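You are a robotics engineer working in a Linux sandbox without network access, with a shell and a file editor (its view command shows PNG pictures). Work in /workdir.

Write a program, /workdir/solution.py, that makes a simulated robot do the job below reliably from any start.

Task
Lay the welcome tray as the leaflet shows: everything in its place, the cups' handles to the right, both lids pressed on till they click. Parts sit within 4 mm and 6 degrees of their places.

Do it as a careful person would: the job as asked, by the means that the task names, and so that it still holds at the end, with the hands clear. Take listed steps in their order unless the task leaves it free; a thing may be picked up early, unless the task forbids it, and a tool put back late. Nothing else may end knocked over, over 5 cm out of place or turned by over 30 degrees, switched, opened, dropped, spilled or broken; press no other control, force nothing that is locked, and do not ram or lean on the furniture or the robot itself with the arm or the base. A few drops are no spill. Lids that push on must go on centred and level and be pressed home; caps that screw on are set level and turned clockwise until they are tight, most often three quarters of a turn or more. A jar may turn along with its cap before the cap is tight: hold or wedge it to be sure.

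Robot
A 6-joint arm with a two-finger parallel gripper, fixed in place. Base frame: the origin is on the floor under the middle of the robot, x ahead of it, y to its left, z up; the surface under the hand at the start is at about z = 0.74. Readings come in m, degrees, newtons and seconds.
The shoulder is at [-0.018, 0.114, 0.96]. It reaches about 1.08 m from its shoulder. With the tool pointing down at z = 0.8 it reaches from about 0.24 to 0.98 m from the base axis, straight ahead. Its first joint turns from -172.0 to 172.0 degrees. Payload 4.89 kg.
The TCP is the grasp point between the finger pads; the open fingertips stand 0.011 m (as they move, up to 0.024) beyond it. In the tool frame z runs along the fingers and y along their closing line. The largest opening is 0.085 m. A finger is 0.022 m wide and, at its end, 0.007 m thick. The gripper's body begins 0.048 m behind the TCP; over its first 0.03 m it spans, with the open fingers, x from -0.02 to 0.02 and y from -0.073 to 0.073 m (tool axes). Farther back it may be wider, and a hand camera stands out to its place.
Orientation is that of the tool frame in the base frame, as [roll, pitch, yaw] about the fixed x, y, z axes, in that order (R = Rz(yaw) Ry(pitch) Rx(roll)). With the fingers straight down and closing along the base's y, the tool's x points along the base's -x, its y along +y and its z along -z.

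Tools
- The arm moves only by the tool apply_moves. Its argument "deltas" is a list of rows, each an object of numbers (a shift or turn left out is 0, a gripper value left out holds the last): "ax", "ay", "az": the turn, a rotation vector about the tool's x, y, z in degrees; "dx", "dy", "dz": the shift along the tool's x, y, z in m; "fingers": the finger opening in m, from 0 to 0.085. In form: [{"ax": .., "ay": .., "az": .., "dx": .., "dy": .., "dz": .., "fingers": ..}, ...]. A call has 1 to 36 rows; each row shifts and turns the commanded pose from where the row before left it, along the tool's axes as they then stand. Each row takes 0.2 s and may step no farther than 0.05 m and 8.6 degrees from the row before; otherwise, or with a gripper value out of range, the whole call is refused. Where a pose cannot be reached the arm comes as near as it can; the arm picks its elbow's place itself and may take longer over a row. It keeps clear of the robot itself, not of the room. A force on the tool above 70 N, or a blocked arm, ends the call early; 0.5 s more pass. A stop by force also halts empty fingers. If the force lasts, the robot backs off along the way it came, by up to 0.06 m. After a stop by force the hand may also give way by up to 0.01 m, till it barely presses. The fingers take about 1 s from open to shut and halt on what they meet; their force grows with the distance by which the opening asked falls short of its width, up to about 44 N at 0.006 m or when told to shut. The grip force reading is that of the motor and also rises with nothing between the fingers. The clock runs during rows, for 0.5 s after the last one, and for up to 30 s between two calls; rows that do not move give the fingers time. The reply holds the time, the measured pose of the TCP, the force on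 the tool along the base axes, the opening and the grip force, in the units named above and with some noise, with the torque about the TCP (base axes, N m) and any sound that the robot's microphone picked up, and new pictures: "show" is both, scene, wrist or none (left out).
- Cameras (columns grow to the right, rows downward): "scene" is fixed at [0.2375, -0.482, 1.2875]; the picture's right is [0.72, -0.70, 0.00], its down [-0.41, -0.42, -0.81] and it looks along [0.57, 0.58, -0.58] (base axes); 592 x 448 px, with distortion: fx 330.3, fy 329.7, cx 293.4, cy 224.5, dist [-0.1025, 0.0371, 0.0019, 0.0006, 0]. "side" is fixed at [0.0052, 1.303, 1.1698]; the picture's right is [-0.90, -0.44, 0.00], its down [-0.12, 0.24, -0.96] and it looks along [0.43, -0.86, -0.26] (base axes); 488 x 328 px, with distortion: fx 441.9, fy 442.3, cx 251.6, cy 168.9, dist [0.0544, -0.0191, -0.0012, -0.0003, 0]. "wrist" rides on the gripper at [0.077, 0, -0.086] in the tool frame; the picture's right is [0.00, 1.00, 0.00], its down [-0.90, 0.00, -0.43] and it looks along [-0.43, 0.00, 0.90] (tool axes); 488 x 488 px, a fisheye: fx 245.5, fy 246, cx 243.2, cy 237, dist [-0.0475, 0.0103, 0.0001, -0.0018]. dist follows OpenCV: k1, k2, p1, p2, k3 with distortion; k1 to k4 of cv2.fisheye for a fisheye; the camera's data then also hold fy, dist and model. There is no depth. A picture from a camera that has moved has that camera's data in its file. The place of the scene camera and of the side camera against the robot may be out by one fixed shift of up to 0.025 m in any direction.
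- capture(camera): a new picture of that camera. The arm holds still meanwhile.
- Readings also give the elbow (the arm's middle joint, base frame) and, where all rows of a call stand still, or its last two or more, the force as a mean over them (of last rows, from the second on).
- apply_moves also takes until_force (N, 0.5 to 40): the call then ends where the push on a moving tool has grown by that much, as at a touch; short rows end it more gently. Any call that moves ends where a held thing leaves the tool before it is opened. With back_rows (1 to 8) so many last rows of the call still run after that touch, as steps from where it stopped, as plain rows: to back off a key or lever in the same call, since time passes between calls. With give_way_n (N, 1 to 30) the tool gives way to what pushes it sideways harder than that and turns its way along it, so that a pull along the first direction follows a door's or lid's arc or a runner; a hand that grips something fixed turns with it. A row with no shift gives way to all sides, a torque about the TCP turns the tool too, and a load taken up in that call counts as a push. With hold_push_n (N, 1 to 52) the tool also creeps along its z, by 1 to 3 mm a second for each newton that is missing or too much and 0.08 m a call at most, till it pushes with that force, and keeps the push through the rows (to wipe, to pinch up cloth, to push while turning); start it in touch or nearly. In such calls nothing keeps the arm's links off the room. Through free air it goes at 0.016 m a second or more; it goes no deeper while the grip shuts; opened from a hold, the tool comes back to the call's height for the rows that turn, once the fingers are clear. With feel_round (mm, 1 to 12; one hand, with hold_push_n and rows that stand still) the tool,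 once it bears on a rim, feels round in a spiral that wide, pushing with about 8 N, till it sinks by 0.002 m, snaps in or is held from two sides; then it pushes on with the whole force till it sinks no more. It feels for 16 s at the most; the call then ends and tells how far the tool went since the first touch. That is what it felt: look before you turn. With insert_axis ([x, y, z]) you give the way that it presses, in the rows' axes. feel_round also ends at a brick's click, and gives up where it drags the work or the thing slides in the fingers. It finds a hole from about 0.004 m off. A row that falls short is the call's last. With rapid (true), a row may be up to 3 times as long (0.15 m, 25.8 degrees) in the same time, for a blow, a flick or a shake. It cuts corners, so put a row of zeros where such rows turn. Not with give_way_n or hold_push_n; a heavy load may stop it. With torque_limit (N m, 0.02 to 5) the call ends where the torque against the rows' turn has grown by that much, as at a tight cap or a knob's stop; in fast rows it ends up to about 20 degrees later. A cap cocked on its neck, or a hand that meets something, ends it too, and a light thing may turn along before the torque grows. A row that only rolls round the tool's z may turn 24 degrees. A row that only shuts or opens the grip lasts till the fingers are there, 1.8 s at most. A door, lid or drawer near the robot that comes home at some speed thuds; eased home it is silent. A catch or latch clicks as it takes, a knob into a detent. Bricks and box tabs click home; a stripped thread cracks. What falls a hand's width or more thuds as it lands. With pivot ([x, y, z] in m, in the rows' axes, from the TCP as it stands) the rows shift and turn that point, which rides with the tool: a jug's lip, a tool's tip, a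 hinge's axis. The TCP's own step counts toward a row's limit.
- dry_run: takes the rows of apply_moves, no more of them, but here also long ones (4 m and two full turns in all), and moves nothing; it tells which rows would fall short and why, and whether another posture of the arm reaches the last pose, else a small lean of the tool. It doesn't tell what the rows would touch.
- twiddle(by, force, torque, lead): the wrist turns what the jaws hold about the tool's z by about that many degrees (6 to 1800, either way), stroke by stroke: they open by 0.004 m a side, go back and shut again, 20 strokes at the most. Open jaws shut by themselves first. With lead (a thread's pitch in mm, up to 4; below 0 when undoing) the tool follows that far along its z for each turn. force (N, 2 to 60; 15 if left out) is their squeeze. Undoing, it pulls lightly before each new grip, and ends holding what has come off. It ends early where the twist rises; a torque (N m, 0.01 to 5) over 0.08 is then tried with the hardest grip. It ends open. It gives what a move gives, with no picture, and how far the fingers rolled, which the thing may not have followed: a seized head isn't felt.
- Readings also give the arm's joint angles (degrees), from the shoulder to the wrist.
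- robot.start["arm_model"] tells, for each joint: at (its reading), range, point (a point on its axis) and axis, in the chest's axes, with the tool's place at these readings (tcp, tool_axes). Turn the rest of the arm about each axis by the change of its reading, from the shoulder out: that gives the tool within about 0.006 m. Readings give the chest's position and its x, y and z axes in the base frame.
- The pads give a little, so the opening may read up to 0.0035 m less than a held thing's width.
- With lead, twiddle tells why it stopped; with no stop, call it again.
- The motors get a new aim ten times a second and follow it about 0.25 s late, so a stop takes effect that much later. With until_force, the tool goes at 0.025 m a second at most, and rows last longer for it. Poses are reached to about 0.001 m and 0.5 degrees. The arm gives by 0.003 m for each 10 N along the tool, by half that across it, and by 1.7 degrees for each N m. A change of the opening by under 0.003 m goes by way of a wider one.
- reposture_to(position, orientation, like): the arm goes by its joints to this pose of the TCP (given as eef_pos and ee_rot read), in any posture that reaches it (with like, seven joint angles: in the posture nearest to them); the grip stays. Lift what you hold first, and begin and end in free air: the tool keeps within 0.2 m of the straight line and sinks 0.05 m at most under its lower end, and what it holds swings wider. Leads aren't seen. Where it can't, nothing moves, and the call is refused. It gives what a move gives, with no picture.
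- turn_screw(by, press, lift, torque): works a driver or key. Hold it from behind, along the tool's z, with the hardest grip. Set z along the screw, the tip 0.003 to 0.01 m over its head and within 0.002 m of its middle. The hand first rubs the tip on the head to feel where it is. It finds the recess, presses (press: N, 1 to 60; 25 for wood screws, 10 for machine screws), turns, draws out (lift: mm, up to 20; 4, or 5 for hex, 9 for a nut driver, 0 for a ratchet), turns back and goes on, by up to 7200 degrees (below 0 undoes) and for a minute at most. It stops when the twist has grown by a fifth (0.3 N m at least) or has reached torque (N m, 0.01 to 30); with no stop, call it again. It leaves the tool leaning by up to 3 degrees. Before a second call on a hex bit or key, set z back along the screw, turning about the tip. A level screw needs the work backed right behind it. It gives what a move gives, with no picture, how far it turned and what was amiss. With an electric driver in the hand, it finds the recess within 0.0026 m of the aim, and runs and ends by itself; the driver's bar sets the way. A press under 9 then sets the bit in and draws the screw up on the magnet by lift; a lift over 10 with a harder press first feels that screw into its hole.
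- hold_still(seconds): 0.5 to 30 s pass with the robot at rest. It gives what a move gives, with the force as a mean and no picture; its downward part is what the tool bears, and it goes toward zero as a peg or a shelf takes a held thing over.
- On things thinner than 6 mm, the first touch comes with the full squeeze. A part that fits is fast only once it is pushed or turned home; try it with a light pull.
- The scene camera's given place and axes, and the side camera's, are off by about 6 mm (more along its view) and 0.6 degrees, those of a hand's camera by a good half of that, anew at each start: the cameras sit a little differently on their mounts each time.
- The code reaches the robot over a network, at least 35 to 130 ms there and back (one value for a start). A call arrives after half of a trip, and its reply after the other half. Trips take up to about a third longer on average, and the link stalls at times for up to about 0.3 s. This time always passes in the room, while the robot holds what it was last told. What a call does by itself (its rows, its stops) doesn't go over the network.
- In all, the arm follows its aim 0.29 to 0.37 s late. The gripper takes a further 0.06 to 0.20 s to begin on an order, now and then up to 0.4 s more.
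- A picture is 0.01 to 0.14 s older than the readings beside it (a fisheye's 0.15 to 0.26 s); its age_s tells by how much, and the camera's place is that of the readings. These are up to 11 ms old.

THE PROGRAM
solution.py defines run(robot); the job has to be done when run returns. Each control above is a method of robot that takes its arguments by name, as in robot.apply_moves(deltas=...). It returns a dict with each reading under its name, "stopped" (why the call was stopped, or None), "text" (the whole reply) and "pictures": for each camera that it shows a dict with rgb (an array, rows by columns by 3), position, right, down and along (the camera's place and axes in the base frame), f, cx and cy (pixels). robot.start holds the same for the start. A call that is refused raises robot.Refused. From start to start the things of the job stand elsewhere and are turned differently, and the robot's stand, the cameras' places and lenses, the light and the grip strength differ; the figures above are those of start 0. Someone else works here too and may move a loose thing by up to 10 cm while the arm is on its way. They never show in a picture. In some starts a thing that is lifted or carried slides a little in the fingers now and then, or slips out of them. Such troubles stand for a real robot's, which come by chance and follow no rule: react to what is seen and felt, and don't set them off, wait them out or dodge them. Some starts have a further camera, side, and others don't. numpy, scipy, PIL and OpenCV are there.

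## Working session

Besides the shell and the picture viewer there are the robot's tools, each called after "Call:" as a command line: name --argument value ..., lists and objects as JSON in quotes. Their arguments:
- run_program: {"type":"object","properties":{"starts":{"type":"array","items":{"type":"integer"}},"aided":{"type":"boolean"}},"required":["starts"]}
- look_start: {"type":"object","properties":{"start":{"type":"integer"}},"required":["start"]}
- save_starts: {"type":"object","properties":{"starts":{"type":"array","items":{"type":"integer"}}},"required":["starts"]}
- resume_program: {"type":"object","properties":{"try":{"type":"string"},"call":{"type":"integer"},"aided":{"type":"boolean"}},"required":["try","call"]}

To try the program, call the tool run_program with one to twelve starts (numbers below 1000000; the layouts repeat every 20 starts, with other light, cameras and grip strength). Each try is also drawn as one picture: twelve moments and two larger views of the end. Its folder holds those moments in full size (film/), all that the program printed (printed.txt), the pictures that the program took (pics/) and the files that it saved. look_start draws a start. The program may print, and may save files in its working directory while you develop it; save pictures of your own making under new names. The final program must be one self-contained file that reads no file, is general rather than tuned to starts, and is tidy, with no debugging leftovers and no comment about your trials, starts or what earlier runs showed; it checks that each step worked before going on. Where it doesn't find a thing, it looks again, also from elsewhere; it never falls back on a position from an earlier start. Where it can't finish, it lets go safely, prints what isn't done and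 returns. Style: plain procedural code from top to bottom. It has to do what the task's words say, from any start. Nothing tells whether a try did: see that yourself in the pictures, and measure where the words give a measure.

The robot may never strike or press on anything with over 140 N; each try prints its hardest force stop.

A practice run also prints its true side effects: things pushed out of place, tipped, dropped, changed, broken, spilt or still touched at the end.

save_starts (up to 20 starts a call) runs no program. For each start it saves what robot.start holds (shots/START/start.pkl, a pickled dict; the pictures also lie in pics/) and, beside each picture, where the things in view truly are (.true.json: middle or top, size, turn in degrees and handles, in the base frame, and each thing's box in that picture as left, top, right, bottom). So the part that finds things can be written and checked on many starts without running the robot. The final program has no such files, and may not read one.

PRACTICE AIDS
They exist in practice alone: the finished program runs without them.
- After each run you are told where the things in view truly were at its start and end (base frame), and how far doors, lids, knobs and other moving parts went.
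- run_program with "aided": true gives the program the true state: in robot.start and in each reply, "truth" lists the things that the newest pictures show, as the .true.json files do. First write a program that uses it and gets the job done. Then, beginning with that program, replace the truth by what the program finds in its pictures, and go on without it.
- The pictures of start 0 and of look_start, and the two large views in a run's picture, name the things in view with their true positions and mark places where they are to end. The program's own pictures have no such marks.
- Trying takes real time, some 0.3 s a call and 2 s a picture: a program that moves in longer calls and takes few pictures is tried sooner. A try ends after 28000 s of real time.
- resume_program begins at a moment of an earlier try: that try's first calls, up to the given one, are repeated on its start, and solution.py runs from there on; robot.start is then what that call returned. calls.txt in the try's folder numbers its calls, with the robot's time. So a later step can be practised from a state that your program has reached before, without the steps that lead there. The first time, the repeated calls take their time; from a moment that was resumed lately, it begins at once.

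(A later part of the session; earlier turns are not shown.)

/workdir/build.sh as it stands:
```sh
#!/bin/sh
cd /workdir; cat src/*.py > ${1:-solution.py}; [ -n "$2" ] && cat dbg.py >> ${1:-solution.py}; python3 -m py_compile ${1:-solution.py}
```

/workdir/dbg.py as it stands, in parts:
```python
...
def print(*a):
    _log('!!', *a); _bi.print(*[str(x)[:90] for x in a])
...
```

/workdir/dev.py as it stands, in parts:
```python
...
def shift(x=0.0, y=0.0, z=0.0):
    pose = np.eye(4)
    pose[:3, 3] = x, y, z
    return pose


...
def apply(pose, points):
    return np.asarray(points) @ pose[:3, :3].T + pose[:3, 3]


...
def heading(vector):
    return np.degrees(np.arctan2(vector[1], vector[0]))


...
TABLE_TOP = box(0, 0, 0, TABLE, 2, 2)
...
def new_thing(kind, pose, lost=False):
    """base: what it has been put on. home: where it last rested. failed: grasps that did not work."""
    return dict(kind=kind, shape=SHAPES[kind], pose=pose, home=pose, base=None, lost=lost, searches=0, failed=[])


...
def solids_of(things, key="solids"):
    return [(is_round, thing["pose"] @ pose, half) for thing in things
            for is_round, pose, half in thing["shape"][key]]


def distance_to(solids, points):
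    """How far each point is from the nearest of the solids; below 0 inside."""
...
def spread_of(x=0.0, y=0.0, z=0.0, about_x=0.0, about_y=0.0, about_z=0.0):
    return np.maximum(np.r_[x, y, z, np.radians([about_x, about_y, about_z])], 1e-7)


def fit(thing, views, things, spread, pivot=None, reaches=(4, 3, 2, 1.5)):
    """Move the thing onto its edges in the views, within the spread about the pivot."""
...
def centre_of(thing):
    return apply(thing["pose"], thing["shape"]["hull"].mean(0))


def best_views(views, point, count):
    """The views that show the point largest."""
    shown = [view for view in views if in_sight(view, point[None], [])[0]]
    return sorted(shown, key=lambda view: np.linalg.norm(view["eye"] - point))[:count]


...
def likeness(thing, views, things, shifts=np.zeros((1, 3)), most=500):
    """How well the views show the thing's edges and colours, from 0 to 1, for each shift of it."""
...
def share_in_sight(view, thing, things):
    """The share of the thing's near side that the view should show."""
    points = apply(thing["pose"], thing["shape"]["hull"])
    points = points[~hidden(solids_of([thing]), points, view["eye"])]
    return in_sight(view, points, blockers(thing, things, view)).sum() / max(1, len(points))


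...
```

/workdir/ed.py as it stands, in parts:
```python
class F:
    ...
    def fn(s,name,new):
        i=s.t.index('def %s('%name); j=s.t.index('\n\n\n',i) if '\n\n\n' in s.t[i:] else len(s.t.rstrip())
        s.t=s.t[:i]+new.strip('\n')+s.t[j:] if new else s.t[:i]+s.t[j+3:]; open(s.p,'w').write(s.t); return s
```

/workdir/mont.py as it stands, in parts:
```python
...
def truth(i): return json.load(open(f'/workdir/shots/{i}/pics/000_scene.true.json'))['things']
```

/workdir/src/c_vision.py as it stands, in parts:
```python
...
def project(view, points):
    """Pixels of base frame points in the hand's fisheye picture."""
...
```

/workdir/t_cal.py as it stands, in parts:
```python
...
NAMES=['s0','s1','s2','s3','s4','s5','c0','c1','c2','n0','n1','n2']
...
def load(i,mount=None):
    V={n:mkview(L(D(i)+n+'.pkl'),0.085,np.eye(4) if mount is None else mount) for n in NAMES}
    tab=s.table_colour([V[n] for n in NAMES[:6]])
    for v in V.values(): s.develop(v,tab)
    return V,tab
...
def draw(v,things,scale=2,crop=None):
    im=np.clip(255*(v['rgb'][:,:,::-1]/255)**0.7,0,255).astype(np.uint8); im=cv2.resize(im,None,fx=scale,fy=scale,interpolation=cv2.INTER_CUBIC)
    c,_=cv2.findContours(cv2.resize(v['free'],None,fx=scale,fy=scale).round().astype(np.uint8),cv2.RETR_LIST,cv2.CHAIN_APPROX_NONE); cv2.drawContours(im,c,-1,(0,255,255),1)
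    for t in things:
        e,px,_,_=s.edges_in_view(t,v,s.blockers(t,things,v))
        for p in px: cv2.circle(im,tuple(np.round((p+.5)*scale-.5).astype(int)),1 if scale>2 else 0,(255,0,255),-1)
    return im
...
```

```bash
cd /workdir && cat src/g_handle.py src/h_run.py
```

```text
# ---------------------------------------------------------------- keeping track

NUDGES = np.stack(np.meshgrid(np.arange(-20, 21, 2), np.arange(-20, 21, 2), [0]), -1).reshape(-1, 3) / 1000
SLIDES = np.stack(np.meshgrid(np.arange(-10, 11), [0], np.arange(-4, 17, 2)), -1).reshape(-1, 3) / 1000


def load_of(job, base):
    """The things that have been put on the base, or on those."""
    direct = [thing for thing in job["things"] if thing["base"] is base]
    return direct + [thing for carrier in direct for thing in load_of(job, carrier)]


def put_on(thing, base):
    thing["base"], thing["on base"] = base, inverse(base["pose"]) @ thing["pose"]


def carry_along(job, base):
    """Let the load follow the base."""
    for thing in load_of(job, base):
        thing["pose"] = thing["base"]["pose"] @ thing["on base"]


def shows(view, thing, things):
    """Whether the view should show most of the thing from near by."""
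    return np.linalg.norm(middle_of(thing) - view["eye"]) < 0.35 and share_in_sight(view, thing, things) > 0.6


def locate(job, thing, view):
    """Fit the thing to the view where it was, or near by if it shows clearly better there; gives the likeness."""
    things, before, tries = job["things"], thing["pose"], []
    scores = likeness(thing, [view], things, NUDGES)
    for nudge, cost in ((np.zeros(3), 0), (NUDGES[np.argmax(scores - 3 * np.linalg.norm(NUDGES, axis=1))], 0.06)):
        thing["pose"] = shift(*nudge) @ before
        fit_on_table(thing, [view], things)
        tries.append((likeness(thing, [view], things)[0] - cost, thing["pose"]))
    score, thing["pose"] = max(tries, key=lambda pair: pair[0])
    if score < PRESENT:
        score, thing["pose"] = scores[len(NUDGES) // 2], before
    return score


def look_round(job, spot, height):
    """Pictures of the spot from four sides."""
    return [view for offset in ((0, 0.12), (-0.06, 0), (0, -0.12), (0.09, 0))
            for view in look_at(job, spot + offset, height)]


def find_again(job, thing):
    """Search ever wider round where the thing last was; it stays lost if it shows nowhere."""
    others = [other for other in all_but(job, [thing] + load_of(job, thing)) if not other["lost"]]
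    last, best = centre_of(thing)[:2], dict(likeness=0.0)
    spots = sorted(table_spots(job, 0.2, 0.08), key=lambda spot: np.linalg.norm(spot - last))
    thing["lost"] = True
    set_fingers(job, WIDE)
    for count, spot in enumerate([last] + [spot for spot in spots if np.linalg.norm(spot - last) > 0.07]):
        found = search_fallen(thing, look_round(job, spot, 0.225), others, spot)
        if found["likeness"] > PRESENT and np.linalg.norm(centre_of(found)[:2] - spot) > 0.06:
            spot = centre_of(found)[:2]
            found = search_fallen(found, look_round(job, spot, 0.225), others, spot)
        best = most_like([best, found])
        if best["likeness"] > max(LIKELY, CERTAIN - 0.025 * (count + 1)):
            thing.update(pose=best["pose"], home=best["pose"], lost=False)
            carry_along(job, thing)
            return
    thing["searches"] += 1


def review(job, view):
    """Bring the places of the loose things up to date; True if one had to be searched for."""
    things = job["things"]
    doubtful = [thing for thing in loose_things(job)
                if not thing["lost"] and shows(view, thing, things) and likeness(thing, [view], things)[0] < PRESENT]
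    missed = [thing for thing in doubtful if locate(job, thing, view) < ABSENT]
    for thing in missed:
        thing["lost"] = True
    for thing in missed:
        find_again(job, thing)
    return bool(missed)


def follow_tray(job, view):
    """Fit the tray and its load to the view; False if it was gone and has been found elsewhere."""
    tray, before = job["tray"], job["tray"]["pose"]
    fit(tray, [view], job["things"], spread_of(0.002, 0.002, about_z=0.5))
    there = likeness(tray, [view], job["things"])[0] > TRAY_SEEN
    if not there:
        others = all_but(job, [tray] + load_of(job, tray))
        found = search("tray", look_round(job, before[:2, 3], 0.33), others, before[:2, 3], 0.2)
        if found["likeness"] < TRAY_SEEN:
            tray["pose"] = before
            raise Setback("the tray was not found")
        tray["pose"] = found["pose"]
    carry_along(job, tray)
    return there or np.abs(tray["pose"] - before).max() < 0.002


def fit_in_hand(job, view):
    """Find whether and how the held thing has slid between the pads."""
    thing, things, tool = job["held"], job["things"], job["tool"]
    pads, start = tool @ shift(z=fingertip(job["reading"]["opening"]) - 0.006), thing["pose"]
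    best, tries = (likeness(thing, [view], things)[0] + 0.03, start), []
    for tilt in range(-36, 37, 3):
        thing["pose"] = pads @ turn(Y, tilt) @ inverse(pads) @ start
        shifts, costs = SLIDES @ tool[:3, :3].T, np.abs(SLIDES) @ [6, 0, 3] + 0.004 * abs(tilt)
        scores = likeness(thing, [view], things, shifts) - costs
        tries.append((scores.max(), tilt, costs[scores.argmax()], shift(*shifts[scores.argmax()]) @ thing["pose"]))
    for _, _, cost, thing["pose"] in sorted(tries)[-3:]:
        fit(thing, [view], things, spread_of(0.001, 0.0003, 0.002, 0.5, 2, 2), pads, (3, 2, 1.5))
        best = max(best, (likeness(thing, [view], things)[0] - cost, thing["pose"]), key=lambda pair: pair[0])
    thing["pose"], job["in hand"] = best[1], inverse(tool) @ best[1]


# ---------------------------------------------------------------- choosing a grasp

def backed(tool, distance):
    """The tool pose drawn back by the steepest way that is square to the closing line."""
    return shift(*distance * unit(Z - tool[2, 1] * tool[:3, 1])) @ tool


def awkwardness(tool):
    """The cost of a tool pose: it is best pointing down, shutting level and with its last joint in mid range."""
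    tilt = tilt_of(tool, -Z)
    return tilt / 16 + (tilt / 53) ** 4 + 5 * abs(tool[2, 1]) + (roll_of(tool) / 180) ** 2


def grasp_room(tool, width, opening, solids, own):
    """The room that the hand has on its way down to the tool pose and while it shuts; -1 if out of reach."""
    way_down = [backed(tool, distance) for distance in (0, 0.012, 0.03, 0.06, 0.1)]
    if not (reachable(tool) and reachable(way_down[-1])):
        return -1.0
    room = clearance([tool], hand_balls(width), solids)
    return room if room < 0 else min(room, clearance(way_down, hand_balls(opening), solids + own))


def tightness(room):
    return max(0, 0.0045 - room) / 0.002 if room > 0.001 else np.inf


def plan_grasp(job, thing, goals_for):
    """The best grasp that suits both where the thing is and one of the goals for that grasp, or None."""
    solids, own = obstacles(job, [thing] + load_of(job, thing)), solids_of([thing])
    holds = [(one, thing["pose"] @ one["grasp"]) for one in thing["shape"]["holds"]]
    holds = [(one["cost"] + awkwardness(tool) + 2 * sum(one["grasp"] is grasp for grasp in thing["failed"]), one, tool)
             for one, tool in holds if tool[2, 2] < -0.3 and abs(tool[2, 1]) < 0.72]
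    best, at_goal = dict(cost=np.inf), {}
    for cost, one, tool in sorted(holds, key=lambda entry: entry[0]):
        if cost >= best["cost"]:
            break
        grasp, width, tool = one["grasp"], one["width"], raised(tool, 0.002 if one["probe"] else 0)
        room, opening = max((grasp_room(tool, width, width + gap, solids, own), width + gap) for gap in (0.009, 0.016))
        cost += tightness(room)
        for goal_cost, goal in goals_for(grasp) if cost < best["cost"] else []:
            if cost + goal_cost >= best["cost"]:
                break
            tool = goal @ grasp
            total, key = cost + goal_cost + awkwardness(tool), (width, *np.round(tool.ravel(), 4))
            if total < best["cost"] and tool[2, 2] < 0:
                if key not in at_goal:
                    at_goal[key] = grasp_room(tool, width, width + 0.009, solids, solids_of([dict(thing, pose=goal)]))
                if total + tightness(at_goal[key]) < best["cost"]:
                    best = dict(one, cost=total + tightness(at_goal[key]), goal=goal, opening=opening)
    return best if "goal" in best else None


def free_spots(job, thing):
    """A few spots of bare table for the thing, well apart from each other; the best first."""
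    spots = np.insert(table_spots(job, 0.02, 0), 2, TABLE, axis=1)
    room = distance_to(solids_of(all_but(job, [thing])), spots) - thing["shape"]["size"] / 2
    reach = np.linalg.norm(spots - SHOULDER, axis=1)
    cost = np.linalg.norm(spots - centre_of(thing), axis=1) / 2 + np.abs(reach - 0.6) - 5 * np.minimum(room, 0.09)
    chosen = []
    for spot in spots[room > 0.025][np.argsort(cost[room > 0.025])]:
        if len(chosen) < 4 and all(np.linalg.norm(spot - other) > 0.08 for other in chosen):
            chosen.append(spot)
    return chosen


def rests_for(thing, grasp, spots):
    """Cost and pose for each way to set the thing down from the grasp: best upright, else lying or upside down."""
    shape, rests = thing["shape"], []
    centre = shape["hull"].mean(0)
    for lean in LEANS[np.abs(LEANS) < 85]:
        pose = DOWN @ turn(Y, lean) @ inverse(grasp)
        pose = on_table(thing, shift(*-apply(pose, centre)) @ pose)
        tilt, height = tilt_of(pose), apply(pose, centre)[2] - TABLE
        if tilt < shape["rights"] or (abs(tilt - 90 * round(tilt / 90)) < 1 and height < centre[2] + 0.008):
            cost = tilt / 6 if tilt < shape["rights"] else 20 + tilt / 6 + 200 * height
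            rests += [(cost + rank / 2, shift(*spot[:2], 0.002) @ turn(Z, yaw) @ pose)
                      for rank, spot in enumerate(spots) for yaw in range(0, 360, 45)]
    return sorted(rests, key=lambda rest: rest[0])


# ---------------------------------------------------------------- picking and placing

PECKS = np.array([(0.8, 0, 0), (-0.8, 0, 0), (0, 0.8, 0), (0, -0.8, 0), (1.7, 0, 0), (-1.7, 0, 0)]) / 1000


def close_look(job, tool, width):
    """A picture of what is at the tool pose: from over it, from beside a thin thing, upright if the pose leans."""
    for view in look_at(job, tool[:2, 3], 0.21) if tilt_of(tool, -Z) > 31 else []:
        return view
    travel(job, raised(tool, max(0.06, TABLE + 0.125 - tool[2, 3])) @ shift(y=0.035 if width < 0.008 else 0))
    return look(job)


def go_down_on(job, tool, plan):
    """Bring the open fingers round the thing; False if they touch something before they are there."""
    if tilt_of(tool, -Z) > 31:
        travel(job, backed(tool, 0.06))
    move(job, [backed(tool, job["tool"][2, 3] - tool[2, 3])], 0.02)
    free = all(move(job, [backed(tool, distance)], 0.01, until_force=5) for distance in (0.006, 0))
    reached = free or np.linalg.norm((job["tool"] - tool)[:3, 3]) < 0.003
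    if reached and plan["probe"]:
        advance = fingertip(plan["width"]) - fingertip(plan["opening"])
        move(job, [backed(tool, -0.004 - advance)], 0.001, until_force=3)
        move(job, [job["tool"] @ shift(z=-advance)])
    return reached


def pick(job, thing, plan):
    """Look at the thing closely, go down on it and take it."""
    width, places = plan["width"], [other["pose"] for other in job["things"]]
    job["grip"] = width
    set_fingers(job, plan["opening"])
    view = close_look(job, thing["pose"] @ plan["grasp"], width)
    thing["lost"] = locate(job, thing, view) < PRESENT
    if thing["lost"] or review(job, view):
        raise Setback("something has been moved")
    if max(np.linalg.norm((other["pose"] - pose)[:3, 3]) for other, pose in zip(job["things"], places)) > 0.005:
        raise Setback("something has shifted")
    tool = thing["pose"] @ plan["grasp"]
    reached = go_down_on(job, tool, plan)
    if reached:
        set_fingers(job, width - (0.0045 if thing["kind"] == "milk" or "pack" in thing["kind"] else 0.008))
    if not reached or not -0.0025 < job["reading"]["opening"] - width < (0.0025 if upright(thing) else 0.005):
        thing["failed"].append(plan["grasp"])
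        thing["lost"] = True
        raise Setback("the fingers missed it" if reached else "the hand touched something")
    along_pads = to_twist(inverse(job["tool"]) @ tool) * [1, 0, 1, 0, 1, 0]
    thing["pose"] = job["tool"] @ from_twist(along_pads) @ inverse(plan["grasp"])
    across = shift(*thing["pose"][:3, 3]) @ turn(Z, heading(tool[:3, 1]))
    fit(thing, [look(job)], job["things"], spread_of(0.001, 0.0004, about_z=1 if thing["shape"]["period"] else 0), across)
    thing["home"], thing["base"] = thing["pose"], None
    job["held"], job["in hand"], job["grip"] = thing, inverse(job["tool"]) @ thing["pose"], job["reading"]["opening"]


def let_go(job):
    """Open the fingers a little and go up."""
    job["held"] = None
    set_fingers(job, max(job["reading"]["opening"], job["grip"]) + 0.009)
    move(job, [backed(job["tool"], max(0.0, TABLE + 0.135 - job["tool"][2, 3]))], 0.02)


def lower(job, seat, depth, leads):
    """Line up over the seat at the leads above its mouth, and go down till the held thing bears."""
    legs = [(depth + lead, 0.004) for lead in leads] + [(depth - 0.002, 0.001), (-0.008, 0.004)]
    for height, pace in legs:
        if not move(job, [raised(seat, height)], pace, until_force=5):
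            break


def press_home(job, seat, depth, clicks):
    """Whether the held thing has sunk into its seat; one that clicks is pressed till it does."""
    above = job["tool"][2, 3] - seat[2, 3]
    if not clicks:
        return above < min(depth / 2, 0.006)
    for force in (20, 35):
        if above < 0.7 * depth and (force == 20 or not job["heard"]):
            move(job, [raised(job["tool"], -0.016)], 0.002, until_force=force)
    return job["heard"]


def insert(job, seat, depth, clicks, attempt):
    """Lower the held thing into its seat; in later attempts also a little to its sides, and then by feel."""
    job["heard"] = False
    lower(job, seat, depth, (0.009, 0.006, 0.003))
    home = press_home(job, seat, depth, clicks)
    for peck in PECKS if attempt > 0 else []:
        if not home:
            move(job, [raised(job["tool"], 0.003)], 0.003)
            lower(job, shift(*job["held"]["pose"][:3, :3] @ peck) @ seat, depth, [0.003])
            home = press_home(job, seat, depth, clicks)
    if attempt > 1 and not home:
        down = (-job["tool"][2, :3]).tolist()
        send(job, [{"dz": 0.0}] * 30, hold_push_n=8, feel_round=2 * attempt - 1, insert_axis=down)
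        home = press_home(job, seat, depth, clicks)
    return home


def place(job, goal, depth, base=None):
    """Carry the held thing over the goal, lower it by the depth of the fit and let go; gives the tool's pose there."""
    thing, on_base = job["held"], inverse(base["pose"]) @ goal if base else None
    for attempt in range(4 if base else 2):
        goal = base["pose"] @ on_base if base else goal
        travel(job, raised(goal @ inverse(job["in hand"]), depth + 0.02))
        view = look(job)
        if base and not follow_tray(job, view):
            continue
        fit_in_hand(job, view)
        if base and base is not job["tray"]:
            fit(base, [view], job["things"], spread_of(0.001, 0.001, about_z=0.5 if base["shape"]["period"] else 0))
            put_on(base, job["tray"])
        seat = (base["pose"] @ on_base if base else goal) @ inverse(job["in hand"])
        if insert(job, seat, depth, bool(base) and thing["kind"] == "lid", attempt if base else 0):
            thing["pose"] = thing["home"] = seat @ job["in hand"]
            carry_along(job, thing)
            let_go(job)
            return seat
        move(job, [raised(job["tool"], 0.008), raised(seat, depth + 0.02)], 0.01)
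    raise Setback("it did not go in")


def set_aside(job, thing):
    """Put the thing on bare table, as upright as the hand can turn it in one go; False if there is no way."""
    spots = free_spots(job, thing)
    plan = plan_grasp(job, thing, lambda grasp: rests_for(thing, grasp, spots))
    if plan:
        pick(job, thing, plan)
        place(job, plan["goal"], 0.016)
        thing["failed"] = []
        find_again(job, thing)
    return bool(plan)


# ---------------------------------------------------------------- the job

# The leaflet's steps: the part, the thing that it goes on, its place there, and how deep it sinks in.
STEPS = ([("rack", "tray", shift(*RACK_WELL, FLOOR), 0.009)]
         + [("divider", "rack", shift(x, 0, 0.004), 0.032) for x in (-0.025, 0.025)]
         + [(colour + " pack", "rack", shift(x, 0, 0.004), 0.054)
            for colour, x in (("red", -0.05), ("green", 0), ("yellow", 0.05))]
         + [(kind + " canister", "tray", shift(*well, FLOOR), 0.009)
            for kind, well in zip(("coffee", "sugar"), CANISTER_WELLS)]
         + [("lid", kind + " canister", shift(z=0.052), 0.008) for kind in ("coffee", "sugar")]
         + [("milk", "tray", shift(*well, FLOOR), 0.009) for well in MILK_WELLS]
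         + [("cup", "tray", shift(*well, FLOOR), 0.009) for well in CUP_WELLS]
         + [("spoon", "tray", shift(*rest, 0.0215), 0.005) for rest in SPOON_RESTS])


def goal_of(step):
    return step["base"]["pose"] @ step["place"]


def in_place(step):
    """Whether the step's part is well within the tolerance of its place; a lid that has clicked need only be there."""
    off = to_twist(inverse(goal_of(step)) @ nearest_twin(step["thing"], goal_of(step)))
    turned = off[3:] if step["thing"]["shape"]["period"] else off[3:5]
    slack = 2.5 if step["kind"] == "lid" else 1
    return np.linalg.norm(off[:3]) < 0.0032 * slack and np.degrees(np.linalg.norm(turned)) < 4 * slack


def inspect(job, step):
    """Look closely at the part that has been put in, from all sides if in doubt; the step is done if it sits right."""
    thing = step["thing"]
    for _ in range(2):
        view = close_look(job, step["base"]["pose"] @ step["tool"], step["width"])
        if follow_tray(job, view):
            break
    sure = locate(job, thing, view) > ABSENT and in_place(step)
    if not sure:
        find_again(job, thing)
    step["done"] = not thing["lost"] and in_place(step)
    thing["base"] = None
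    if step["done"]:
        thing["pose"] = nearest_twin(thing, goal_of(step))
        put_on(thing, step["base"])
    if sure:
        review(job, view)


def choose_part(job, step, steps):
    """The step's own part, else the free one of its kind that is nearest to the robot."""
    free = [thing for thing in loose_things(job)
            if thing["kind"] == step["kind"] and not any(thing is other["thing"] for other in steps)]
    return step["thing"] or min(free, key=lambda thing: (thing["lost"], np.linalg.norm(centre_of(thing) - SHOULDER)))


def crowding(job, thing, pose, within):
    """The other loose things that are that near to the thing at the pose; the nearest first."""
    hull = apply(pose, thing["shape"]["hull"])
    gaps = [(distance_to(solids_of([other]), hull).min(), other) for other in loose_things(job)
            if other is not thing and not other["lost"]]
    return [other for gap, other in sorted(gaps, key=lambda pair: pair[0]) if gap < within]


def try_step(job, step, steps):
    """Bring the part to its place, or first make that possible; False if there is no way."""
    thing = step["thing"] = choose_part(job, step, steps)
    if thing["lost"] and thing["searches"] < 2:
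        find_again(job, thing)
    if thing["lost"]:
        return False
    if any(set_aside(job, other) for other in crowding(job, thing, goal_of(step), 0.015)):
        return True
    goals = [(0, goal_of(step) @ twin) for twin in thing["shape"]["twins"]]
    plan = plan_grasp(job, thing, lambda grasp: goals) if upright(thing) or thing["kind"] == "divider" else None
    if not plan:
        loose = crowding(job, thing, goal_of(step), 0.05) + [thing] + crowding(job, thing, thing["pose"], 0.08)
        return any(set_aside(job, one) for one in loose)
    pick(job, thing, plan)
    seat = place(job, plan["goal"], step["depth"], step["base"])
    step["tool"], step["width"] = inverse(step["base"]["pose"]) @ seat, plan["width"]
    inspect(job, step)
    return True


def withdraw(job):
    """Set down whatever is still held, right where the hand is, and take the hand up clear of everything."""
    try:
        if job["held"]:
            job["held"]["lost"] = True
            move(job, [raised(job["tool"], TABLE - job["tool"][2, 3])], 0.005, until_force=4)
    except Setback as setback:
        print(f"While setting it down: {setback}")
    let_go(job)
    move(job, [raised(job["tool"], max(0.0, TABLE + 0.2 - job["tool"][2, 3]))])


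def recover(job):
    """After a setback: put back what is held, get clear, and look round."""
    thing = job["held"]
    try:
        if thing:
            place(job, thing["home"], 0.016)
            thing["lost"] = True
        else:
            let_go(job)
        for view in look_at(job, job["tool"][:2, 3], 0.27):
            review(job, view)
    except Setback:
        withdraw(job)


def do_step(job, step, steps):
    """Try the step a number of times, once the thing that it builds on is in place."""
    bases = [job["tray"]] + [other["thing"] for other in steps if other["done"]]
    step["base"] = next((base for base in bases if base["kind"] == step["on"]), None)
    for _ in range(10):
        try:
            if step["done"] or step["base"] is None or not try_step(job, step, steps):
                return
        except Setback as setback:
            print(f"{step['kind']}: {setback}")
            recover(job)


def check_tray(job, steps):
    """Look over the tray, and closely at each part that does not seem to be in its place any more."""
    doubtful = []
    for view in look_at(job, job["tray"]["pose"][:2, 3], 0.27):
        follow_tray(job, view)
        for step in [step for step in steps if step["done"] and shows(view, step["thing"], job["things"])]:
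            if locate(job, step["thing"], view) < PRESENT or not in_place(step):
                doubtful.append(step)
            carry_along(job, job["tray"])
    for step in doubtful:
        inspect(job, step)


def run(robot):
    job = dict(robot=robot, things=[], held=None, grip=0.0, mount=np.eye(4), table=None, heard=False)
    steps = [dict(kind=kind, on=on, place=pose, depth=depth, thing=None, done=False) for kind, on, pose, depth in STEPS]
    take_reading(job, robot.start)
    try:
        take_stock(job)
        for _ in range(3):
            for step in steps:
                do_step(job, step, steps)
            check_tray(job, steps)
            if all(step["done"] for step in steps):
                break
    except (Setback, robot.Refused) as trouble:
        print(f"Giving up: {trouble}")
    withdraw(job)
    left = [step["kind"] for step in steps if not step["done"]]
    print("Not done: " + ", ".join(left) if left else "The tray is laid.")
```

```bash
cd /workdir && cat dbg.py harn_inj.py t_det.py; cat ed.py; cat stats.py; ls; ls runs 2>/dev/null | head
```

```text
# ================================================================ development only
import pickle as _pk, time as _tm, builtins as _bi, traceback as _tb
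_N = dict(look=0, call=0)
def _log(*a):
    with open('log.txt', 'a') as f: _bi.print(*a, file=f)
def print(*a):
    _log('!!', *a); _bi.print(*[str(x)[:90] for x in a])
def _mm(v): return np.round(np.asarray(v) * 1000, 1).tolist()
def _tw(a, b):
    t = to_twist(inverse(a) @ b); return '%s %s' % (_mm(t[:3]), np.round(np.degrees(t[3:]), 1).tolist())
def _wrap(name, after, before=lambda *a, **k: None):
    f = globals()[name]
    def g(*a, **k):
        b = before(*a, **k); t0 = _tm.process_time(); r = f(*a, **k); _N['dt'] = _tm.process_time() - t0; after(r, b, *a, **k); return r
    globals()[name] = g
def _reading(r, b, job, x):
    _N['call'] += 1
    snd = [l for l in x['text'].split('\n') if l.startswith(('heard', 'felt', 'feel'))]
    st = x['stopped'] or ''
    if st or snd or b != bool(job['held']) or abs(x['opening'] - _N.get('op', 0)) > .001 and x['grasp_force'] > 3:
        _log('    #%d t%.0f' % (_N['call'] - 1, x['clock']), x['eef_pos'], 'F', x['wrist_force'], 'op', x['opening'], x['grasp_force'], '|', 'touch' if 'as much as was asked' in st else st[:200], *snd, 'LOST' if b != bool(job['held']) else '')
    _N['op'] = x['opening']
_take = take_reading
def take_reading(job, x):
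    b = bool(job['held'])
    try: _take(job, x)
    finally: _reading(None, b, job, x)
_wrap('send', lambda r, b, job, rows, **o: 'feel_round' in o and _log('    FEEL', job['reading']['eef_pos'], job['reading']['text'].split('\n')[-1][:250]))
def _look(v, b, job):
    _N['look'] += 1
    _pk.dump(dict(pic=job['reading']['pictures']['wrist'], opening=job['reading']['opening'], mount=job['mount'], table=job['table'], tool=job['tool'], call=_N['call'] - 1, truth=job['reading'].get('truth'),
                  things=[(t['kind'], t['pose']) for t in job['things']], held=[i for i, t in enumerate(job['things']) if t is job['held']]), open('L%03d.pkl' % _N['look'], 'wb'))
_wrap('look', _look)
_wrap('take_stock', lambda r, b, job: _log('stock #%d' % (_N['call'] - 1), ' '.join('%s%.0f' % (t['kind'][:2], 100 * t.get('likeness', 0)) for t in job['things']), _tw(np.eye(4), job['mount'])))
_wrap('locate', lambda r, b, job, t, v: _log('  L%d locate ' % _N['look'], t['kind'], '%.2f' % r, _tw(b, t['pose']), 'at', _mm(t['pose'][:3, 3])), lambda job, t, v: t['pose'])
def _truth(job, t):
    word = t['kind'].split()[0]; h = t['shape']['hull']; c = apply(t['pose'], (h.min(0) + h.max(0)) / 2)
    near = [x for x in job['reading'].get('truth') or [] if isinstance(x, dict) and word in x['name'] and 'stand' not in x['name'] and 'centre' in x]
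    if not near: return ''
    x = min(near, key=lambda x: np.linalg.norm(x['centre'] - c)); return 'truth err %s tilt %s' % (_mm(c - x['centre']), x.get('tilt'))
_wrap('find_again', lambda r, b, job, t: _log('  L%d FOUND' % _N['look'], not t['lost'], t['kind'], 'tilt %.0f' % tilt_of(t['pose']), _mm(centre_of(t)), 'moved', _mm(centre_of(t) - b), _truth(job, t)), lambda job, t: centre_of(t))
_wrap('search_fallen', lambda r, b, t, V, T, mid: _log('    L%d search' % _N['look'], t['kind'], len(V), _mm(mid), '%.2f tilt %.0f' % (r['likeness'], tilt_of(r['pose'])), _mm(centre_of(r)), '%.0fs' % _N['dt']))
_wrap('set_aside', lambda *a: None, lambda job, t: _log(' ASIDE', t['kind'], '#%d' % (_N['call'] - 1)))
_wrap('follow_tray', lambda r, b, job, v: _log('  L%d tray %.2f' % (_N['look'], likeness(job['tray'], [v], job['things'])[0]), _tw(b, job['tray']['pose'])), lambda job, v: job['tray']['pose'])
_wrap('fit_in_hand', lambda r, b, job, v, *a: _log('  L%d in hand %.2f>%.2f' % (_N['look'], b[1], likeness(job['held'], [v], job['things'])[0]), '' if b[0] is job['held']['pose'] else 'SLID ' + _tw(b[0], job['held']['pose'])), lambda job, v, *a: (job['held']['pose'], likeness(job['held'], [v], job['things'])[0]))
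def _plan(r, b, job, t, goals, *a):
    if not r: return _log('  NO PLAN', t['kind'], '%.0fs' % _N['dt'])
    _log('  plan cost %.1f lean %.0f>%.0f rolls %.0f %.0f tilt %.0f>%.0f at' % (r['cost'], tilt_of(t['pose'] @ r['grasp'], -Z), tilt_of(r['goal'] @ r['grasp'], -Z), roll_of(t['pose'] @ r['grasp']), roll_of(r['goal'] @ r['grasp']), tilt_of(t['pose']), tilt_of(r['goal'])), _mm(r['grasp'][:3, 3]), 'w %.3f open %.3f' % (r['width'], r['opening']), 'from', _mm(t['pose'][:3, 3]), '%.0fs' % _N['dt'])
_wrap('plan_grasp', _plan)
_wrap('try_step', lambda *a, **k: None, lambda job, *a: _log('STEP', a[0]['kind'], '#%d t%.0f' % (_N['call'] - 1, job['reading']['clock'])))
_wrap('check_tray', lambda *a, **k: None, lambda job, *a: _log('CHECK', '#%d t%.0f' % (_N['call'] - 1, job['reading']['clock'])))
_wrap('press_home', lambda r, b, job, seat, depth, clicks: _log('  home', r, 'off seat', _mm((job['tool'] - seat)[:3, 3])))
_wrap('inspect', lambda r, b, job, step: _log('  inspect', step['done'], _tw(goal_of(step), step['thing']['pose'])))
_run = run
def run(robot):
    try: _run(robot); _log('END calls', _N['call'], 'looks', _N['look'], 'cpu %.0f' % _tm.process_time())
    except Exception: _log(_tb.format_exc()); raise


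# ================================================================ development only: deliberate drops
_pick, _dropped, _rng = pick, [], []
def pick(job, thing, plan):
    _pick(job, thing, plan)
    if not _rng: _rng.append(np.random.default_rng(int(abs(job['tray']['pose'][0, 3]) * 1e6)))
    rng, kind = _rng[0], thing['kind']
    if any(thing is t for t in _dropped): return
    _dropped.append(thing)
    if rng.uniform() > _RATE.get(kind.split()[-1], 0): return
    move(job, [raised(job['tool'], rng.uniform(.03, .06))], 0.025)
    if kind == 'spoon': tilt = turn(X, rng.choice([-1, 1]) * rng.uniform(0, 55)) @ turn(Y, rng.uniform(-15, 15))
    elif kind == 'divider': tilt = turn(X, rng.normal(0, 4)) @ turn(Y, rng.normal(0, 6))
    else:
        a = rng.uniform(0, 6.28); tilt = turn([np.cos(a), np.sin(a), 0], rng.uniform(25, 50))
    tip = shift(z=.02); goal = job['tool'] @ tip @ tilt @ inverse(tip)
    hull = apply(job['in hand'], thing['shape']['hull'])
    for extra in (0, .01, .02, .03):
        g = raised(goal, extra)
        if reachable(g) and clearance([g], np.vstack([hand_balls(plan['opening']), np.c_[hull, 0 * hull[:, 0]]]), obstacles(job, [thing])) > .008:
            move(job, [raised(job['tool'], extra + 1e-4), g], .02); break
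    job['held'], thing['lost'] = None, True
    set_fingers(job, job['grip'] + .012)
    _log('DROPPED', kind)
    raise Setback('dropped on purpose')
from t_cal import *
import sys
W=pickle.load(open('fitted.pkl','rb')); M=pickle.load(open('mounts.pkl','rb'))
for i in eval(sys.argv[1]):
    V,tab=load(i); vs=[V[n] for n in NAMES[:6]]; t0=time.time(); R=[s.shift(z=s.TABLE)]
    tray=s.search('tray',R,[V[n] for n in ('s0','s5','s4')],[],(0.6,0),0.7)
    m=s.fit_mount([tray],[V[n] for n in ('s5','c0','c1','c2','s2','s0','s4')],np.eye(4),(7,5,3,2,1.5))
    for v in V.values(): s.mount_view(v,m)
    T=[tray]; out=['%.2f'%tray['likeness'],str((s.to_twist(s.inverse(M[i])@m)[:3]*1000).round(1))]
    for k in ['leaflet','red pack','green pack','yellow pack','cup','cup','coffee canister','sugar canister']+['milk']*4+['rack','lid','lid','divider stand','spoon stand']:
        t=s.search(k,R,vs,T,*((tray['pose'][:3,3]+[.33,0,0],.25) if k=='leaflet' else (tray['pose'][:3,3],.65)))
        tag=''
        if 'pose' in t:
            T.append(t)
            if 'slots' in t['shape']: k=k.split()[0]; P0=t['pose']@t['shape']['slots'][0]
            else: P0=t['pose']
            d=[(np.linalg.norm((P-P0)[:2,3]),P) for kk,P in W[i] if kk==k]
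            if d:
                d,P=min(d,key=lambda a:a[0]); per=t['shape']['period']; a=s.heading(P0[:,0])-s.heading(P[:,0])
                tag='' if k=='milk' and d>.05 else '' if d<0.003 and (not per or abs((a+per/2)%per-per/2)<4) else '!%.0f/%.0f'%(d*1000,s.wrap(a))
        out.append('%s%.2f%s'%(k[:2],t['likeness'],tag))
    t1=time.time(); m2=s.fit_mount([t for t in T if t['likeness']>.6],[V[n] for n in NAMES[:9]],m,(3,2,1.5)); d=s.to_twist(s.inverse(m)@m2); out+=[str((d[:3]*1000).round(1)),str(np.degrees(d[3:]).round(2)),'%.0fs'%(time.time()-t1)]
    pickle.dump(m2,open(f'v/m{i}.pkl','wb'))
    print(i,' '.join(out),'%.0fs'%(time.time()-t0),flush=True)
    pickle.dump([(t['kind'],t['pose']) for t in T],open(f'v/det{i}.pkl','wb'))
class F:
    def __init__(s,name): s.p='/workdir/src/'+name+'.py'; s.t=open(s.p).read()
    def rep(s,a,b):
        assert a in s.t,a
        s.t=s.t.replace(a,b); open(s.p,'w').write(s.t); return s
    def between(s,a,b,new):
        i=s.t.index(a); j=s.t.index(b,i) if b else len(s.t)
        s.t=s.t[:i]+new+s.t[j:]; open(s.p,'w').write(s.t); return s
    def fn(s,name,new):
        i=s.t.index('def %s('%name); j=s.t.index('\n\n\n',i) if '\n\n\n' in s.t[i:] else len(s.t.rstrip())
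        s.t=s.t[:i]+new.strip('\n')+s.t[j:] if new else s.t[:i]+s.t[j+3:]; open(s.p,'w').write(s.t); return s
import sys,re,glob,collections,numpy as np
run=sys.argv[1]; skip=sys.argv[2:]
first=collections.defaultdict(list); insp=collections.defaultdict(list); slid=[]; loc=collections.defaultdict(list); tray=[]
for f in sorted(glob.glob(f'runs/{run}_start*/log.txt')):
    st=f.split('start')[1].split('/')[0]
    if st in skip: continue
    kind=None;n=0
    for l in open(f):
        if l.startswith('STEP'): kind=l[5:l.index('#')].split()[-1]; n=0; nl=0
        nums=lambda l:[float(x) for x in re.findall(r'-?\d+\.\d+',l[l.index('['):])]
        if l.startswith('  home'):
            if n==0: first[kind].append((st,'True' in l,nums(l)))
            n+=1
        if l.startswith('  inspect'): insp[kind].append((st,'True' in l,nums(l)))
        if 'SLID' in l: slid.append((st,kind,l.strip()))
        if ' locate  ' in l: loc[kind].append(float(re.search(r' (\d\.\d\d) ',l).group(1)))
        if ' tray 0' in l: tray.append(float(re.search(r' (\d\.\d\d) ',l).group(1)))
for k in first:
    a=np.array([x[2] for x in first[k] if x[1]]); i=np.array([x[2] for x in insp[k] if x[1]])
    print(k,'first ok %d/%d'%(len(a),len(first[k])),'z',a[:,2].min(),a[:,2].max(),'xy max',np.abs(a[:,:2]).max(),'| insp %d/%d'%(len(i),len(insp[k])),'max',np.abs(i).max(0)[[0,1,5]],'| locate min %.2f med %.2f'%(min(loc[k]),np.median(loc[k])))
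    print('    blocked',[(x[0],x[2]) for x in first[k] if not x[1]][:12])
print('tray',np.percentile(tray,[0,1,5,50]))
for s in slid[:40]: print(*s)
__pycache__
build.sh
cal1.py
collect.py
cols.pkl
dbg.py
dev.py
dev2.py
drops.py
ed.py
fitted.pkl
geo.py
harn_drop.py
harn_inj.py
k0.npy
lib0.py
mont.py
mounts.pkl
pics
runs
shots
show.py
solution.py
src
src_014
start0
stats.py
t1.py
t10.py
t11.py
t12.py
t13.py
t14.py
t15.py
t16.py
t17.py
t18.py
t19.py
t2.py
t20.py
t21.py
t22.py
t23.py
t24.py
t25.py
t26.py
t27.py
t28.py
t29.py
t3.py
t30.py
t31.py
t32.py
t33.py
t34.py
t35.py
t4.py
t5.py
t6.py
t7.py
t8.py
t9.py
t_cal.py
t_col.py
t_det.py
t_fit.py
t_plan.py
tomo.py
v
003_start0
004_start0
005_start0
006_start0
007_start0
008_start0
008_start1
008_start2
008_start3
008_start4
```

```bash
cd /workdir && export OMP_NUM_THREADS=1 OPENBLAS_NUM_THREADS=1 && PYTHONPATH=. python3 - <<'E'
from ed import F
F('d_find').fn('settled','''
def settled(thing, pose, views, things, tilt=10):
    """The thing fitted from the pose; it counts for less if it floats, sinks in, hardly shows or is another one."""
    thing = dict(thing, pose=pose)
    fit(thing, views, things, spread_of(0.01, 0.01, 0.01, tilt, tilt, 10), shift(*centre_of(thing)), (6, 4, 3, 2, 1.5))
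    gap = distance_to(solids_of(things) + [TABLE_TOP], apply(thing["pose"], thing["shape"]["hull"])).min()
    shown = sum(share_in_sight(view, thing, things) for view in views)
    if any(other["kind"] == thing["kind"] and np.linalg.norm(centre_of(other) - centre_of(thing)) < 0.007 for other in things):
        shown = 0
    thing["likeness"] = likeness(thing, views, things)[0] * min(1, shown / 1.2) - 15 * np.clip(abs(gap) - 0.003, 0, 0.02)
    return thing
''')
E
./build.sh dev.py; ./build.sh dev2.py; cat t_cal.py | head -30; cat t29.py
sed -i "s/search('tray',R,/search('tray',/; s/s.search(k,R,vs/s.search(k,vs/" t_det.py; cp -r v/det0.pkl /tmp/det0.bak
(python3 t_det.py "range(0,5)" > /tmp/a.txt 2>&1 &  python3 t_det.py "range(5,10)" > /tmp/b.txt 2>&1; wait); cat /tmp/a.txt /tmp/b.txt
```

```text
import dev as s, numpy as np, pickle, cv2, time
from mont import D,truth,L,grid,gam
NAMES=['s0','s1','s2','s3','s4','s5','c0','c1','c2','n0','n1','n2']
def mkview(p,opening,mount):
    g=s.shift(*p['position']); g[:3,:3]=s.Rotation.from_matrix(np.c_[p['right'],p['down'],p['along']]).as_matrix()
    return s.make_view(p,g@s.inverse(s.CAMERA),opening,mount)
def load(i,mount=None):
    V={n:mkview(L(D(i)+n+'.pkl'),0.085,np.eye(4) if mount is None else mount) for n in NAMES}
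    tab=s.table_colour([V[n] for n in NAMES[:6]])
    for v in V.values(): s.develop(v,tab)
    return V,tab
KIND={'walnut tray':'tray','tea rack':'rack','divider':'divider','red tea pack':'red pack','green tea pack':'green pack','yellow tea pack':'yellow pack','brown coffee canister':'coffee canister','white sugar canister':'sugar canister','teal cup':'cup','wood-handled spoon':'spoon','milk portion':'milk'}
def true_things(i):
    out=[]
    for t in truth(i):
        P=s.shift(*t['centre'][:2],t['foot_top_z'][0])@s.turn(s.Z,t['yaw'])
        if t['name']=='teal cup': P=P@s.shift(-0.014)
        out.append(s.new_thing(KIND[t['name']],P))
    return out
def draw(v,things,scale=2,crop=None):
    im=np.clip(255*(v['rgb'][:,:,::-1]/255)**0.7,0,255).astype(np.uint8); im=cv2.resize(im,None,fx=scale,fy=scale,interpolation=cv2.INTER_CUBIC)
    c,_=cv2.findContours(cv2.resize(v['free'],None,fx=scale,fy=scale).round().astype(np.uint8),cv2.RETR_LIST,cv2.CHAIN_APPROX_NONE); cv2.drawContours(im,c,-1,(0,255,255),1)
    for t in things:
        e,px,_,_=s.edges_in_view(t,v,s.blockers(t,things,v))
        for p in px: cv2.circle(im,tuple(np.round((p+.5)*scale-.5).astype(int)),1 if scale>2 else 0,(255,0,255),-1)
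    return im
if __name__=='__main__':
    M={}
    for i in range(20):
        V,tab=load(i); T=true_things(i); tray=T[0]; p0=tray['pose'].copy(); t0=time.time()
from drops import *
import time,os,multiprocessing as mp
D=drops()
def scene(i,found):
    d=D[i]; V=[getL(d['run'],n) for n in d['L']]; T=V[-1][1]
    for j in range(i):
        if D[j]['run']==d['run']:
            T[D[j]['idx']]['pose']=found[j] if found.get(j) is not None else s.shift(3,3,0)
    th=T[d['idx']]; th['home']=th['pose']; return [v[0] for v in V],th,[t for t in T if t is not th]
def centre(th):
    h=th['shape']['hull']; return s.apply(th['pose'],(h.min(0)+h.max(0))/2)
def judge(d,f):
    if 'pose' not in f: return 'none',False
    t=s.angle_between(f['pose'][:3,2],s.Z)
    if not d['tr']: return 'like %.2f tilt %.0f (no truth)'%(f['likeness'],t),None
    e=(centre(f)-d['tr']['centre'])*1e3; dt=abs(t-d['tr']['tilt'])
    if d['kind']=='divider': dt=min(dt,abs(180-t-d['tr']['tilt']))
    return 'like %.2f tilt %.0f/%d err %s'%(f['likeness'],t,d['tr']['tilt'],e.round(1)),np.linalg.norm(e)<4.5 and dt<12
def work(run):
    found=dict(OLD); out=[]
    for i,d in enumerate(D):
        if d['run']!=run or not d['L'] or not any(k in d['kind'] or k==str(i) for k in KINDS): continue
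        V,th,T=scene(i,found); t0=time.time(); V=V[-4:]
        mid=np.mean([v['eye'][:2] for v in V],0)+[.02,0]
        f=s.search_fallen(th,V,T,mid); txt,ok=judge(d,f)
        found[i]=f['pose'] if f['likeness']>.45 and ok is not False else found.get(i)
        out.append((i,found[i],f.get('pose'),ok,'%d %s %s %s %.0fs'%(i,d['kind'],{True:'ok',False:'BAD',None:'?'}[ok if ok is None else bool(ok)],txt,time.time()-t0)))
    return out
OLD=pickle.load(open('v/found.pkl','rb')) if os.path.exists('v/found.pkl') else {}
if __name__=='__main__':
    KINDS=sys.argv[1:] or ['']
    R=sum(mp.Pool(2).map(work,sorted({d['run'] for d in D}),1),[])
    OLD.update({r[0]:r[1] for r in R}); pickle.dump(OLD,open('v/found.pkl','wb')); pickle.dump({r[0]:r[2] for r in R},open('v/last.pkl','wb'))
    open('v/t29.txt','w').write('\n'.join(r[4] for r in sorted(R,key=lambda r:(D[r[0]]['kind'],r[0])))+'\n')
0 0.75 [ 0.3 -0.4 -0.2] le0.71 re0.82 gr0.82 ye0.70 cu0.72 cu0.79 co0.82 su0.83 mi0.79 mi0.83 mi0.85 mi0.80 ra0.79 li0.79 li0.77 di0.70 sp0.73 [0.1 0.4 0.2] [ 0.05 -0.01 -0.01] 3s 28s
1 0.58 [ 0.3 -0.2 -0.1] le0.72 re0.80 gr0.80 ye0.80 cu0.75 cu0.74 co0.79 su0.77 mi0.80 mi0.84 mi0.78 mi0.84 ra0.75 li0.77 li0.76 di0.68 sp0.76 [0.2 0.7 0.5] [ 0.09  0.   -0.02] 3s 37s
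2 0.74 [ 0.9 -0.4  0. ] le0.73 re0.82 gr0.84 ye0.78 cu0.78 cu0.73 co0.79 su0.83 mi0.80 mi0.80 mi0.78 mi0.79 ra0.76 li0.79 li0.79 di0.72 sp0.75 [0.3 0.4 0.1] [ 0.06 -0.03  0.  ] 3s 26s
3 0.76 [ 0.1 -0.2  0.1] le0.73 re0.79 gr0.82 ye0.85 cu0.80 cu0.78 co0.80 su0.77 mi0.83 mi0.81 mi0.84 mi0.90 ra0.75 li0.79 li0.79 di0.74 sp0.78 [0.3 0.6 0.2] [ 0.09 -0.04  0.01] 3s 27s
4 0.73 [ 0.5 -0.1 -0.1] le0.77 re0.74 gr0.75 ye0.81 cu0.78 cu0.77 co0.80 su0.81 mi0.84 mi0.82 mi0.75 mi0.78 ra0.74 li0.77 li0.73 di0.75 sp0.77 [0.1 0.2 0.1] [ 0.02 -0.02  0.02] 4s 28s
5 0.77 [ 0.2 -0.   0.1] le0.73 re0.82 gr0.79 ye0.84 cu0.81 cu0.79 co0.80 su0.84 mi0.79 mi0.86 mi0.79 mi0.81 ra0.78 li0.75 li0.77 di0.71 sp0.79 [0.2 0.2 0.1] [ 0.01 -0.03  0.01] 4s 31s
6 0.61 [ 0.1 -0.2 -0.2] le0.74 re0.73 gr0.74 ye0.78 cu0.75 cu0.75 co0.78 su0.88 mi0.77 mi0.75 mi0.81 mi0.87 ra0.75 li0.72 li0.77 di0.67 sp0.73 [0.2 0.3 0.2] [ 0.04 -0.   -0.02] 4s 36s
7 0.72 [ 0.2 -0.2  0.1] le0.73 re0.75 gr0.78 ye0.81 cu0.75 cu0.76 co0.80 su0.81 mi0.81 mi0.77 mi0.75 mi0.67 ra0.75 li0.76 li0.78 di0.71 sp0.76 [0.1 0.2 0.1] [ 0.03 -0.01 -0.02] 3s 27s
8 0.77 [ 0.3 -0.4 -0.1] le0.67 re0.81 gr0.79 ye0.81 cu0.73 cu0.75 co0.79 su0.83 mi0.81 mi0.80 mi0.77!3/129 mi0.73 ra0.78 li0.79 li0.79 di0.66 sp0.64!14/2 [0.1 0.4 0.2] [ 0.05 -0.01  0.01] 3s 29s
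9 0.71 [ 0.6 -0.3  0.1] le0.72 re0.86 gr0.82 ye0.81 cu0.78 cu0.81 co0.78 su0.81 mi0.84 mi0.74 mi0.87 mi0.78 ra0.74 li0.77 li0.74 di0.76 sp0.78 [0.2 0.4 0.2] [ 0.05 -0.02  0.02] 3s 27s
```

```bash
cd /workdir && export OMP_NUM_THREADS=1 OPENBLAS_NUM_THREADS=1 && (python3 t_det.py "range(10,15)" > /tmp/a.txt 2>&1 &  python3 t_det.py "range(15,20)" > /tmp/b.txt 2>&1; wait); cat /tmp/a.txt /tmp/b.txt; cat > t36.py <<'E'
from t_cal import *
i=8
V,tab=load(i,pickle.load(open(f'v/m{i}.pkl','rb')))
T=[s.new_thing(k,P) for k,P in pickle.load(open(f'v/det{i}.pkl','rb'))]
st=T[-1]; print(st['pose'][:3,3], s.heading(st['pose'][:,0]))
for t in truth(i):
    if 'spoon' in t['name']: print(t)
vs=s.best_views([V[n] for n in NAMES[:6]],st['pose'][:3,3],3); ims=[]
for v in vs:
    im=draw(v,[st],4); c=(s.project(v,st['pose'][:3,3])*4).astype(int); im=cv2.copyMakeBorder(im,300,300,300,300,0); ims.append(im[c[1]+100:c[1]+500,c[0]+100:c[0]+500])
cv2.imwrite('v/a.png',np.hstack(ims))
E
python3 t36.py
```

```text
10 0.72 [ 0.3 -0.2  0.1] le0.75 re0.81 gr0.80 ye0.84 cu0.78 cu0.78 co0.79 su0.89 mi0.82 mi0.82 mi0.81 mi0.77 ra0.74 li0.78 li0.78 di0.73 sp0.75 [0.1 0.3 0.2] [ 0.03 -0.02  0.04] 3s 29s
11 0.64 [ 0.  -0.2  0. ] le0.70 re0.84 gr0.80 ye0.79 cu0.72 cu0.77 co0.77 su0.79 mi0.83 mi0.86 mi0.79 mi0.83 ra0.77 li0.78 li0.76 di0.66 sp0.74 [0.2 0.5 0.2] [ 0.07 -0.01 -0.01] 3s 33s
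12 0.75 [ 0.3 -0.5 -0.1] le0.71 re0.77 gr0.81 ye0.84 cu0.72 cu0.73 co0.78 su0.87 mi0.79 mi0.83 mi0.84 mi0.84 ra0.79 li0.79 li0.75 di0.69 sp0.75 [0.2 0.2 0.1] [ 0.   -0.01 -0.02] 4s 34s
13 0.77 [-0.  -0.6  0. ] le0.71 re0.80 gr0.84 ye0.85 cu0.79 cu0.72 co0.75 su0.84 mi0.78 mi0.84 mi0.84 mi0.76 ra0.75 li0.76 li0.72 di0.65 sp0.73 [0.1 0.4 0.3] [ 0.07 -0.   -0.02] 3s 34s
14 0.71 [ 0.5 -0.2 -0. ] le0.75 re0.79 gr0.78 ye0.74 cu0.74 cu0.72 co0.80 su0.81 mi0.82 mi0.87 mi0.79 mi0.81 ra0.80 li0.76 li0.74 di0.70 sp0.73 [0.1 0.4 0.2] [ 0.05 -0.   -0.01] 3s 34s
15 0.67 [ 0.3 -0.2 -0.1] le0.75 re0.79 gr0.79 ye0.82 cu0.74 cu0.77 co0.80 su0.80 mi0.75 mi0.74 mi0.82 mi0.72 ra0.74 li0.77 li0.76 di0.67 sp0.76 [0.2 0.7 0.2] [ 0.1  -0.   -0.03] 4s 34s
16 0.74 [ 0.4 -0.1 -0. ] le0.80 re0.81 gr0.82 ye0.80 cu0.72 cu0.75 co0.78 su0.88 mi0.82 mi0.81 mi0.81 mi0.84 ra0.73 li0.75 li0.74 di0.70 sp0.75 [-0.1  0.5 -0. ] [ 0.07  0.01 -0.  ] 4s 34s
17 0.76 [ 0.2 -0.4 -0. ] le0.72 re0.82 gr0.79 ye0.80 cu0.74 cu0.74 co0.77 su0.81 mi0.83 mi0.83 mi0.82 mi0.75 ra0.74 li0.75 li0.76 di0.69 sp0.76 [0.2 0.3 0.2] [ 0.04 -0.02 -0.01] 4s 34s
18 0.66 [-0.   0.3  0.2] le0.71 re0.66 gr0.81 ye0.83 cu0.79 cu0.79 co0.83 su0.83 mi0.84 mi0.77 mi0.79 mi0.86 ra0.77 li0.77 li0.74 di0.75 sp0.78 [0.1 0.5 0.2] [ 0.07 -0.02  0.02] 4s 35s
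19 0.75 [ 0.1 -0.5 -0. ] le0.69 re0.74 gr0.80 ye0.81 cu0.72 cu0.77 co0.78 su0.81 mi0.82 mi0.83 mi0.81 mi0.82 ra0.69 li0.80 li0.77 di0.68 sp0.74 [0.  0.3 0.2] [ 0.04 -0.01  0.  ] 3s 29s
[ 0.412232   -0.27162854  0.74      ] -90.01513066960777
{'name': 'wood-handled spoon', 'centre': [0.447, -0.248, 0.754], 'size': [0.024, 0.114, 0.009], 'yaw': -93.0, 'tilt': 0, 'foot_top_z': [0.75, 0.759], 'box': [460, 235, 485, 261]}
{'name': 'wood-handled spoon', 'centre': [0.432, -0.292, 0.754], 'size': [0.024, 0.114, 0.009], 'yaw': -90.0, 'tilt': 0, 'foot_top_z': [0.75, 0.759], 'box': [470, 233, 497, 259]}
```

View /workdir/v/a.png

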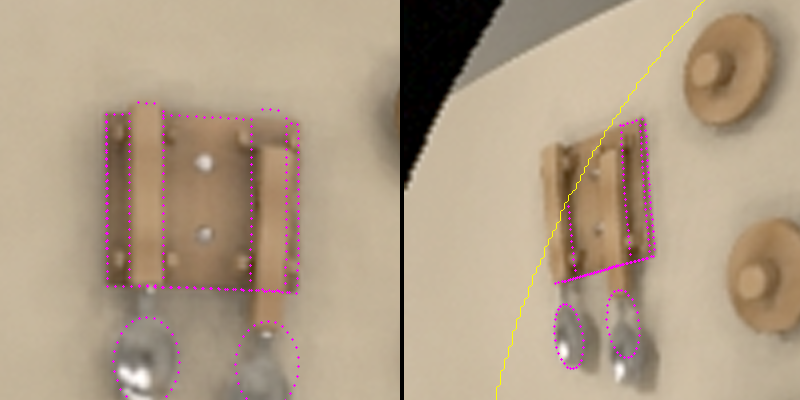

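```bash
cd /workdir && ./build.sh solution.py dbg
```

```text
(no output)
```

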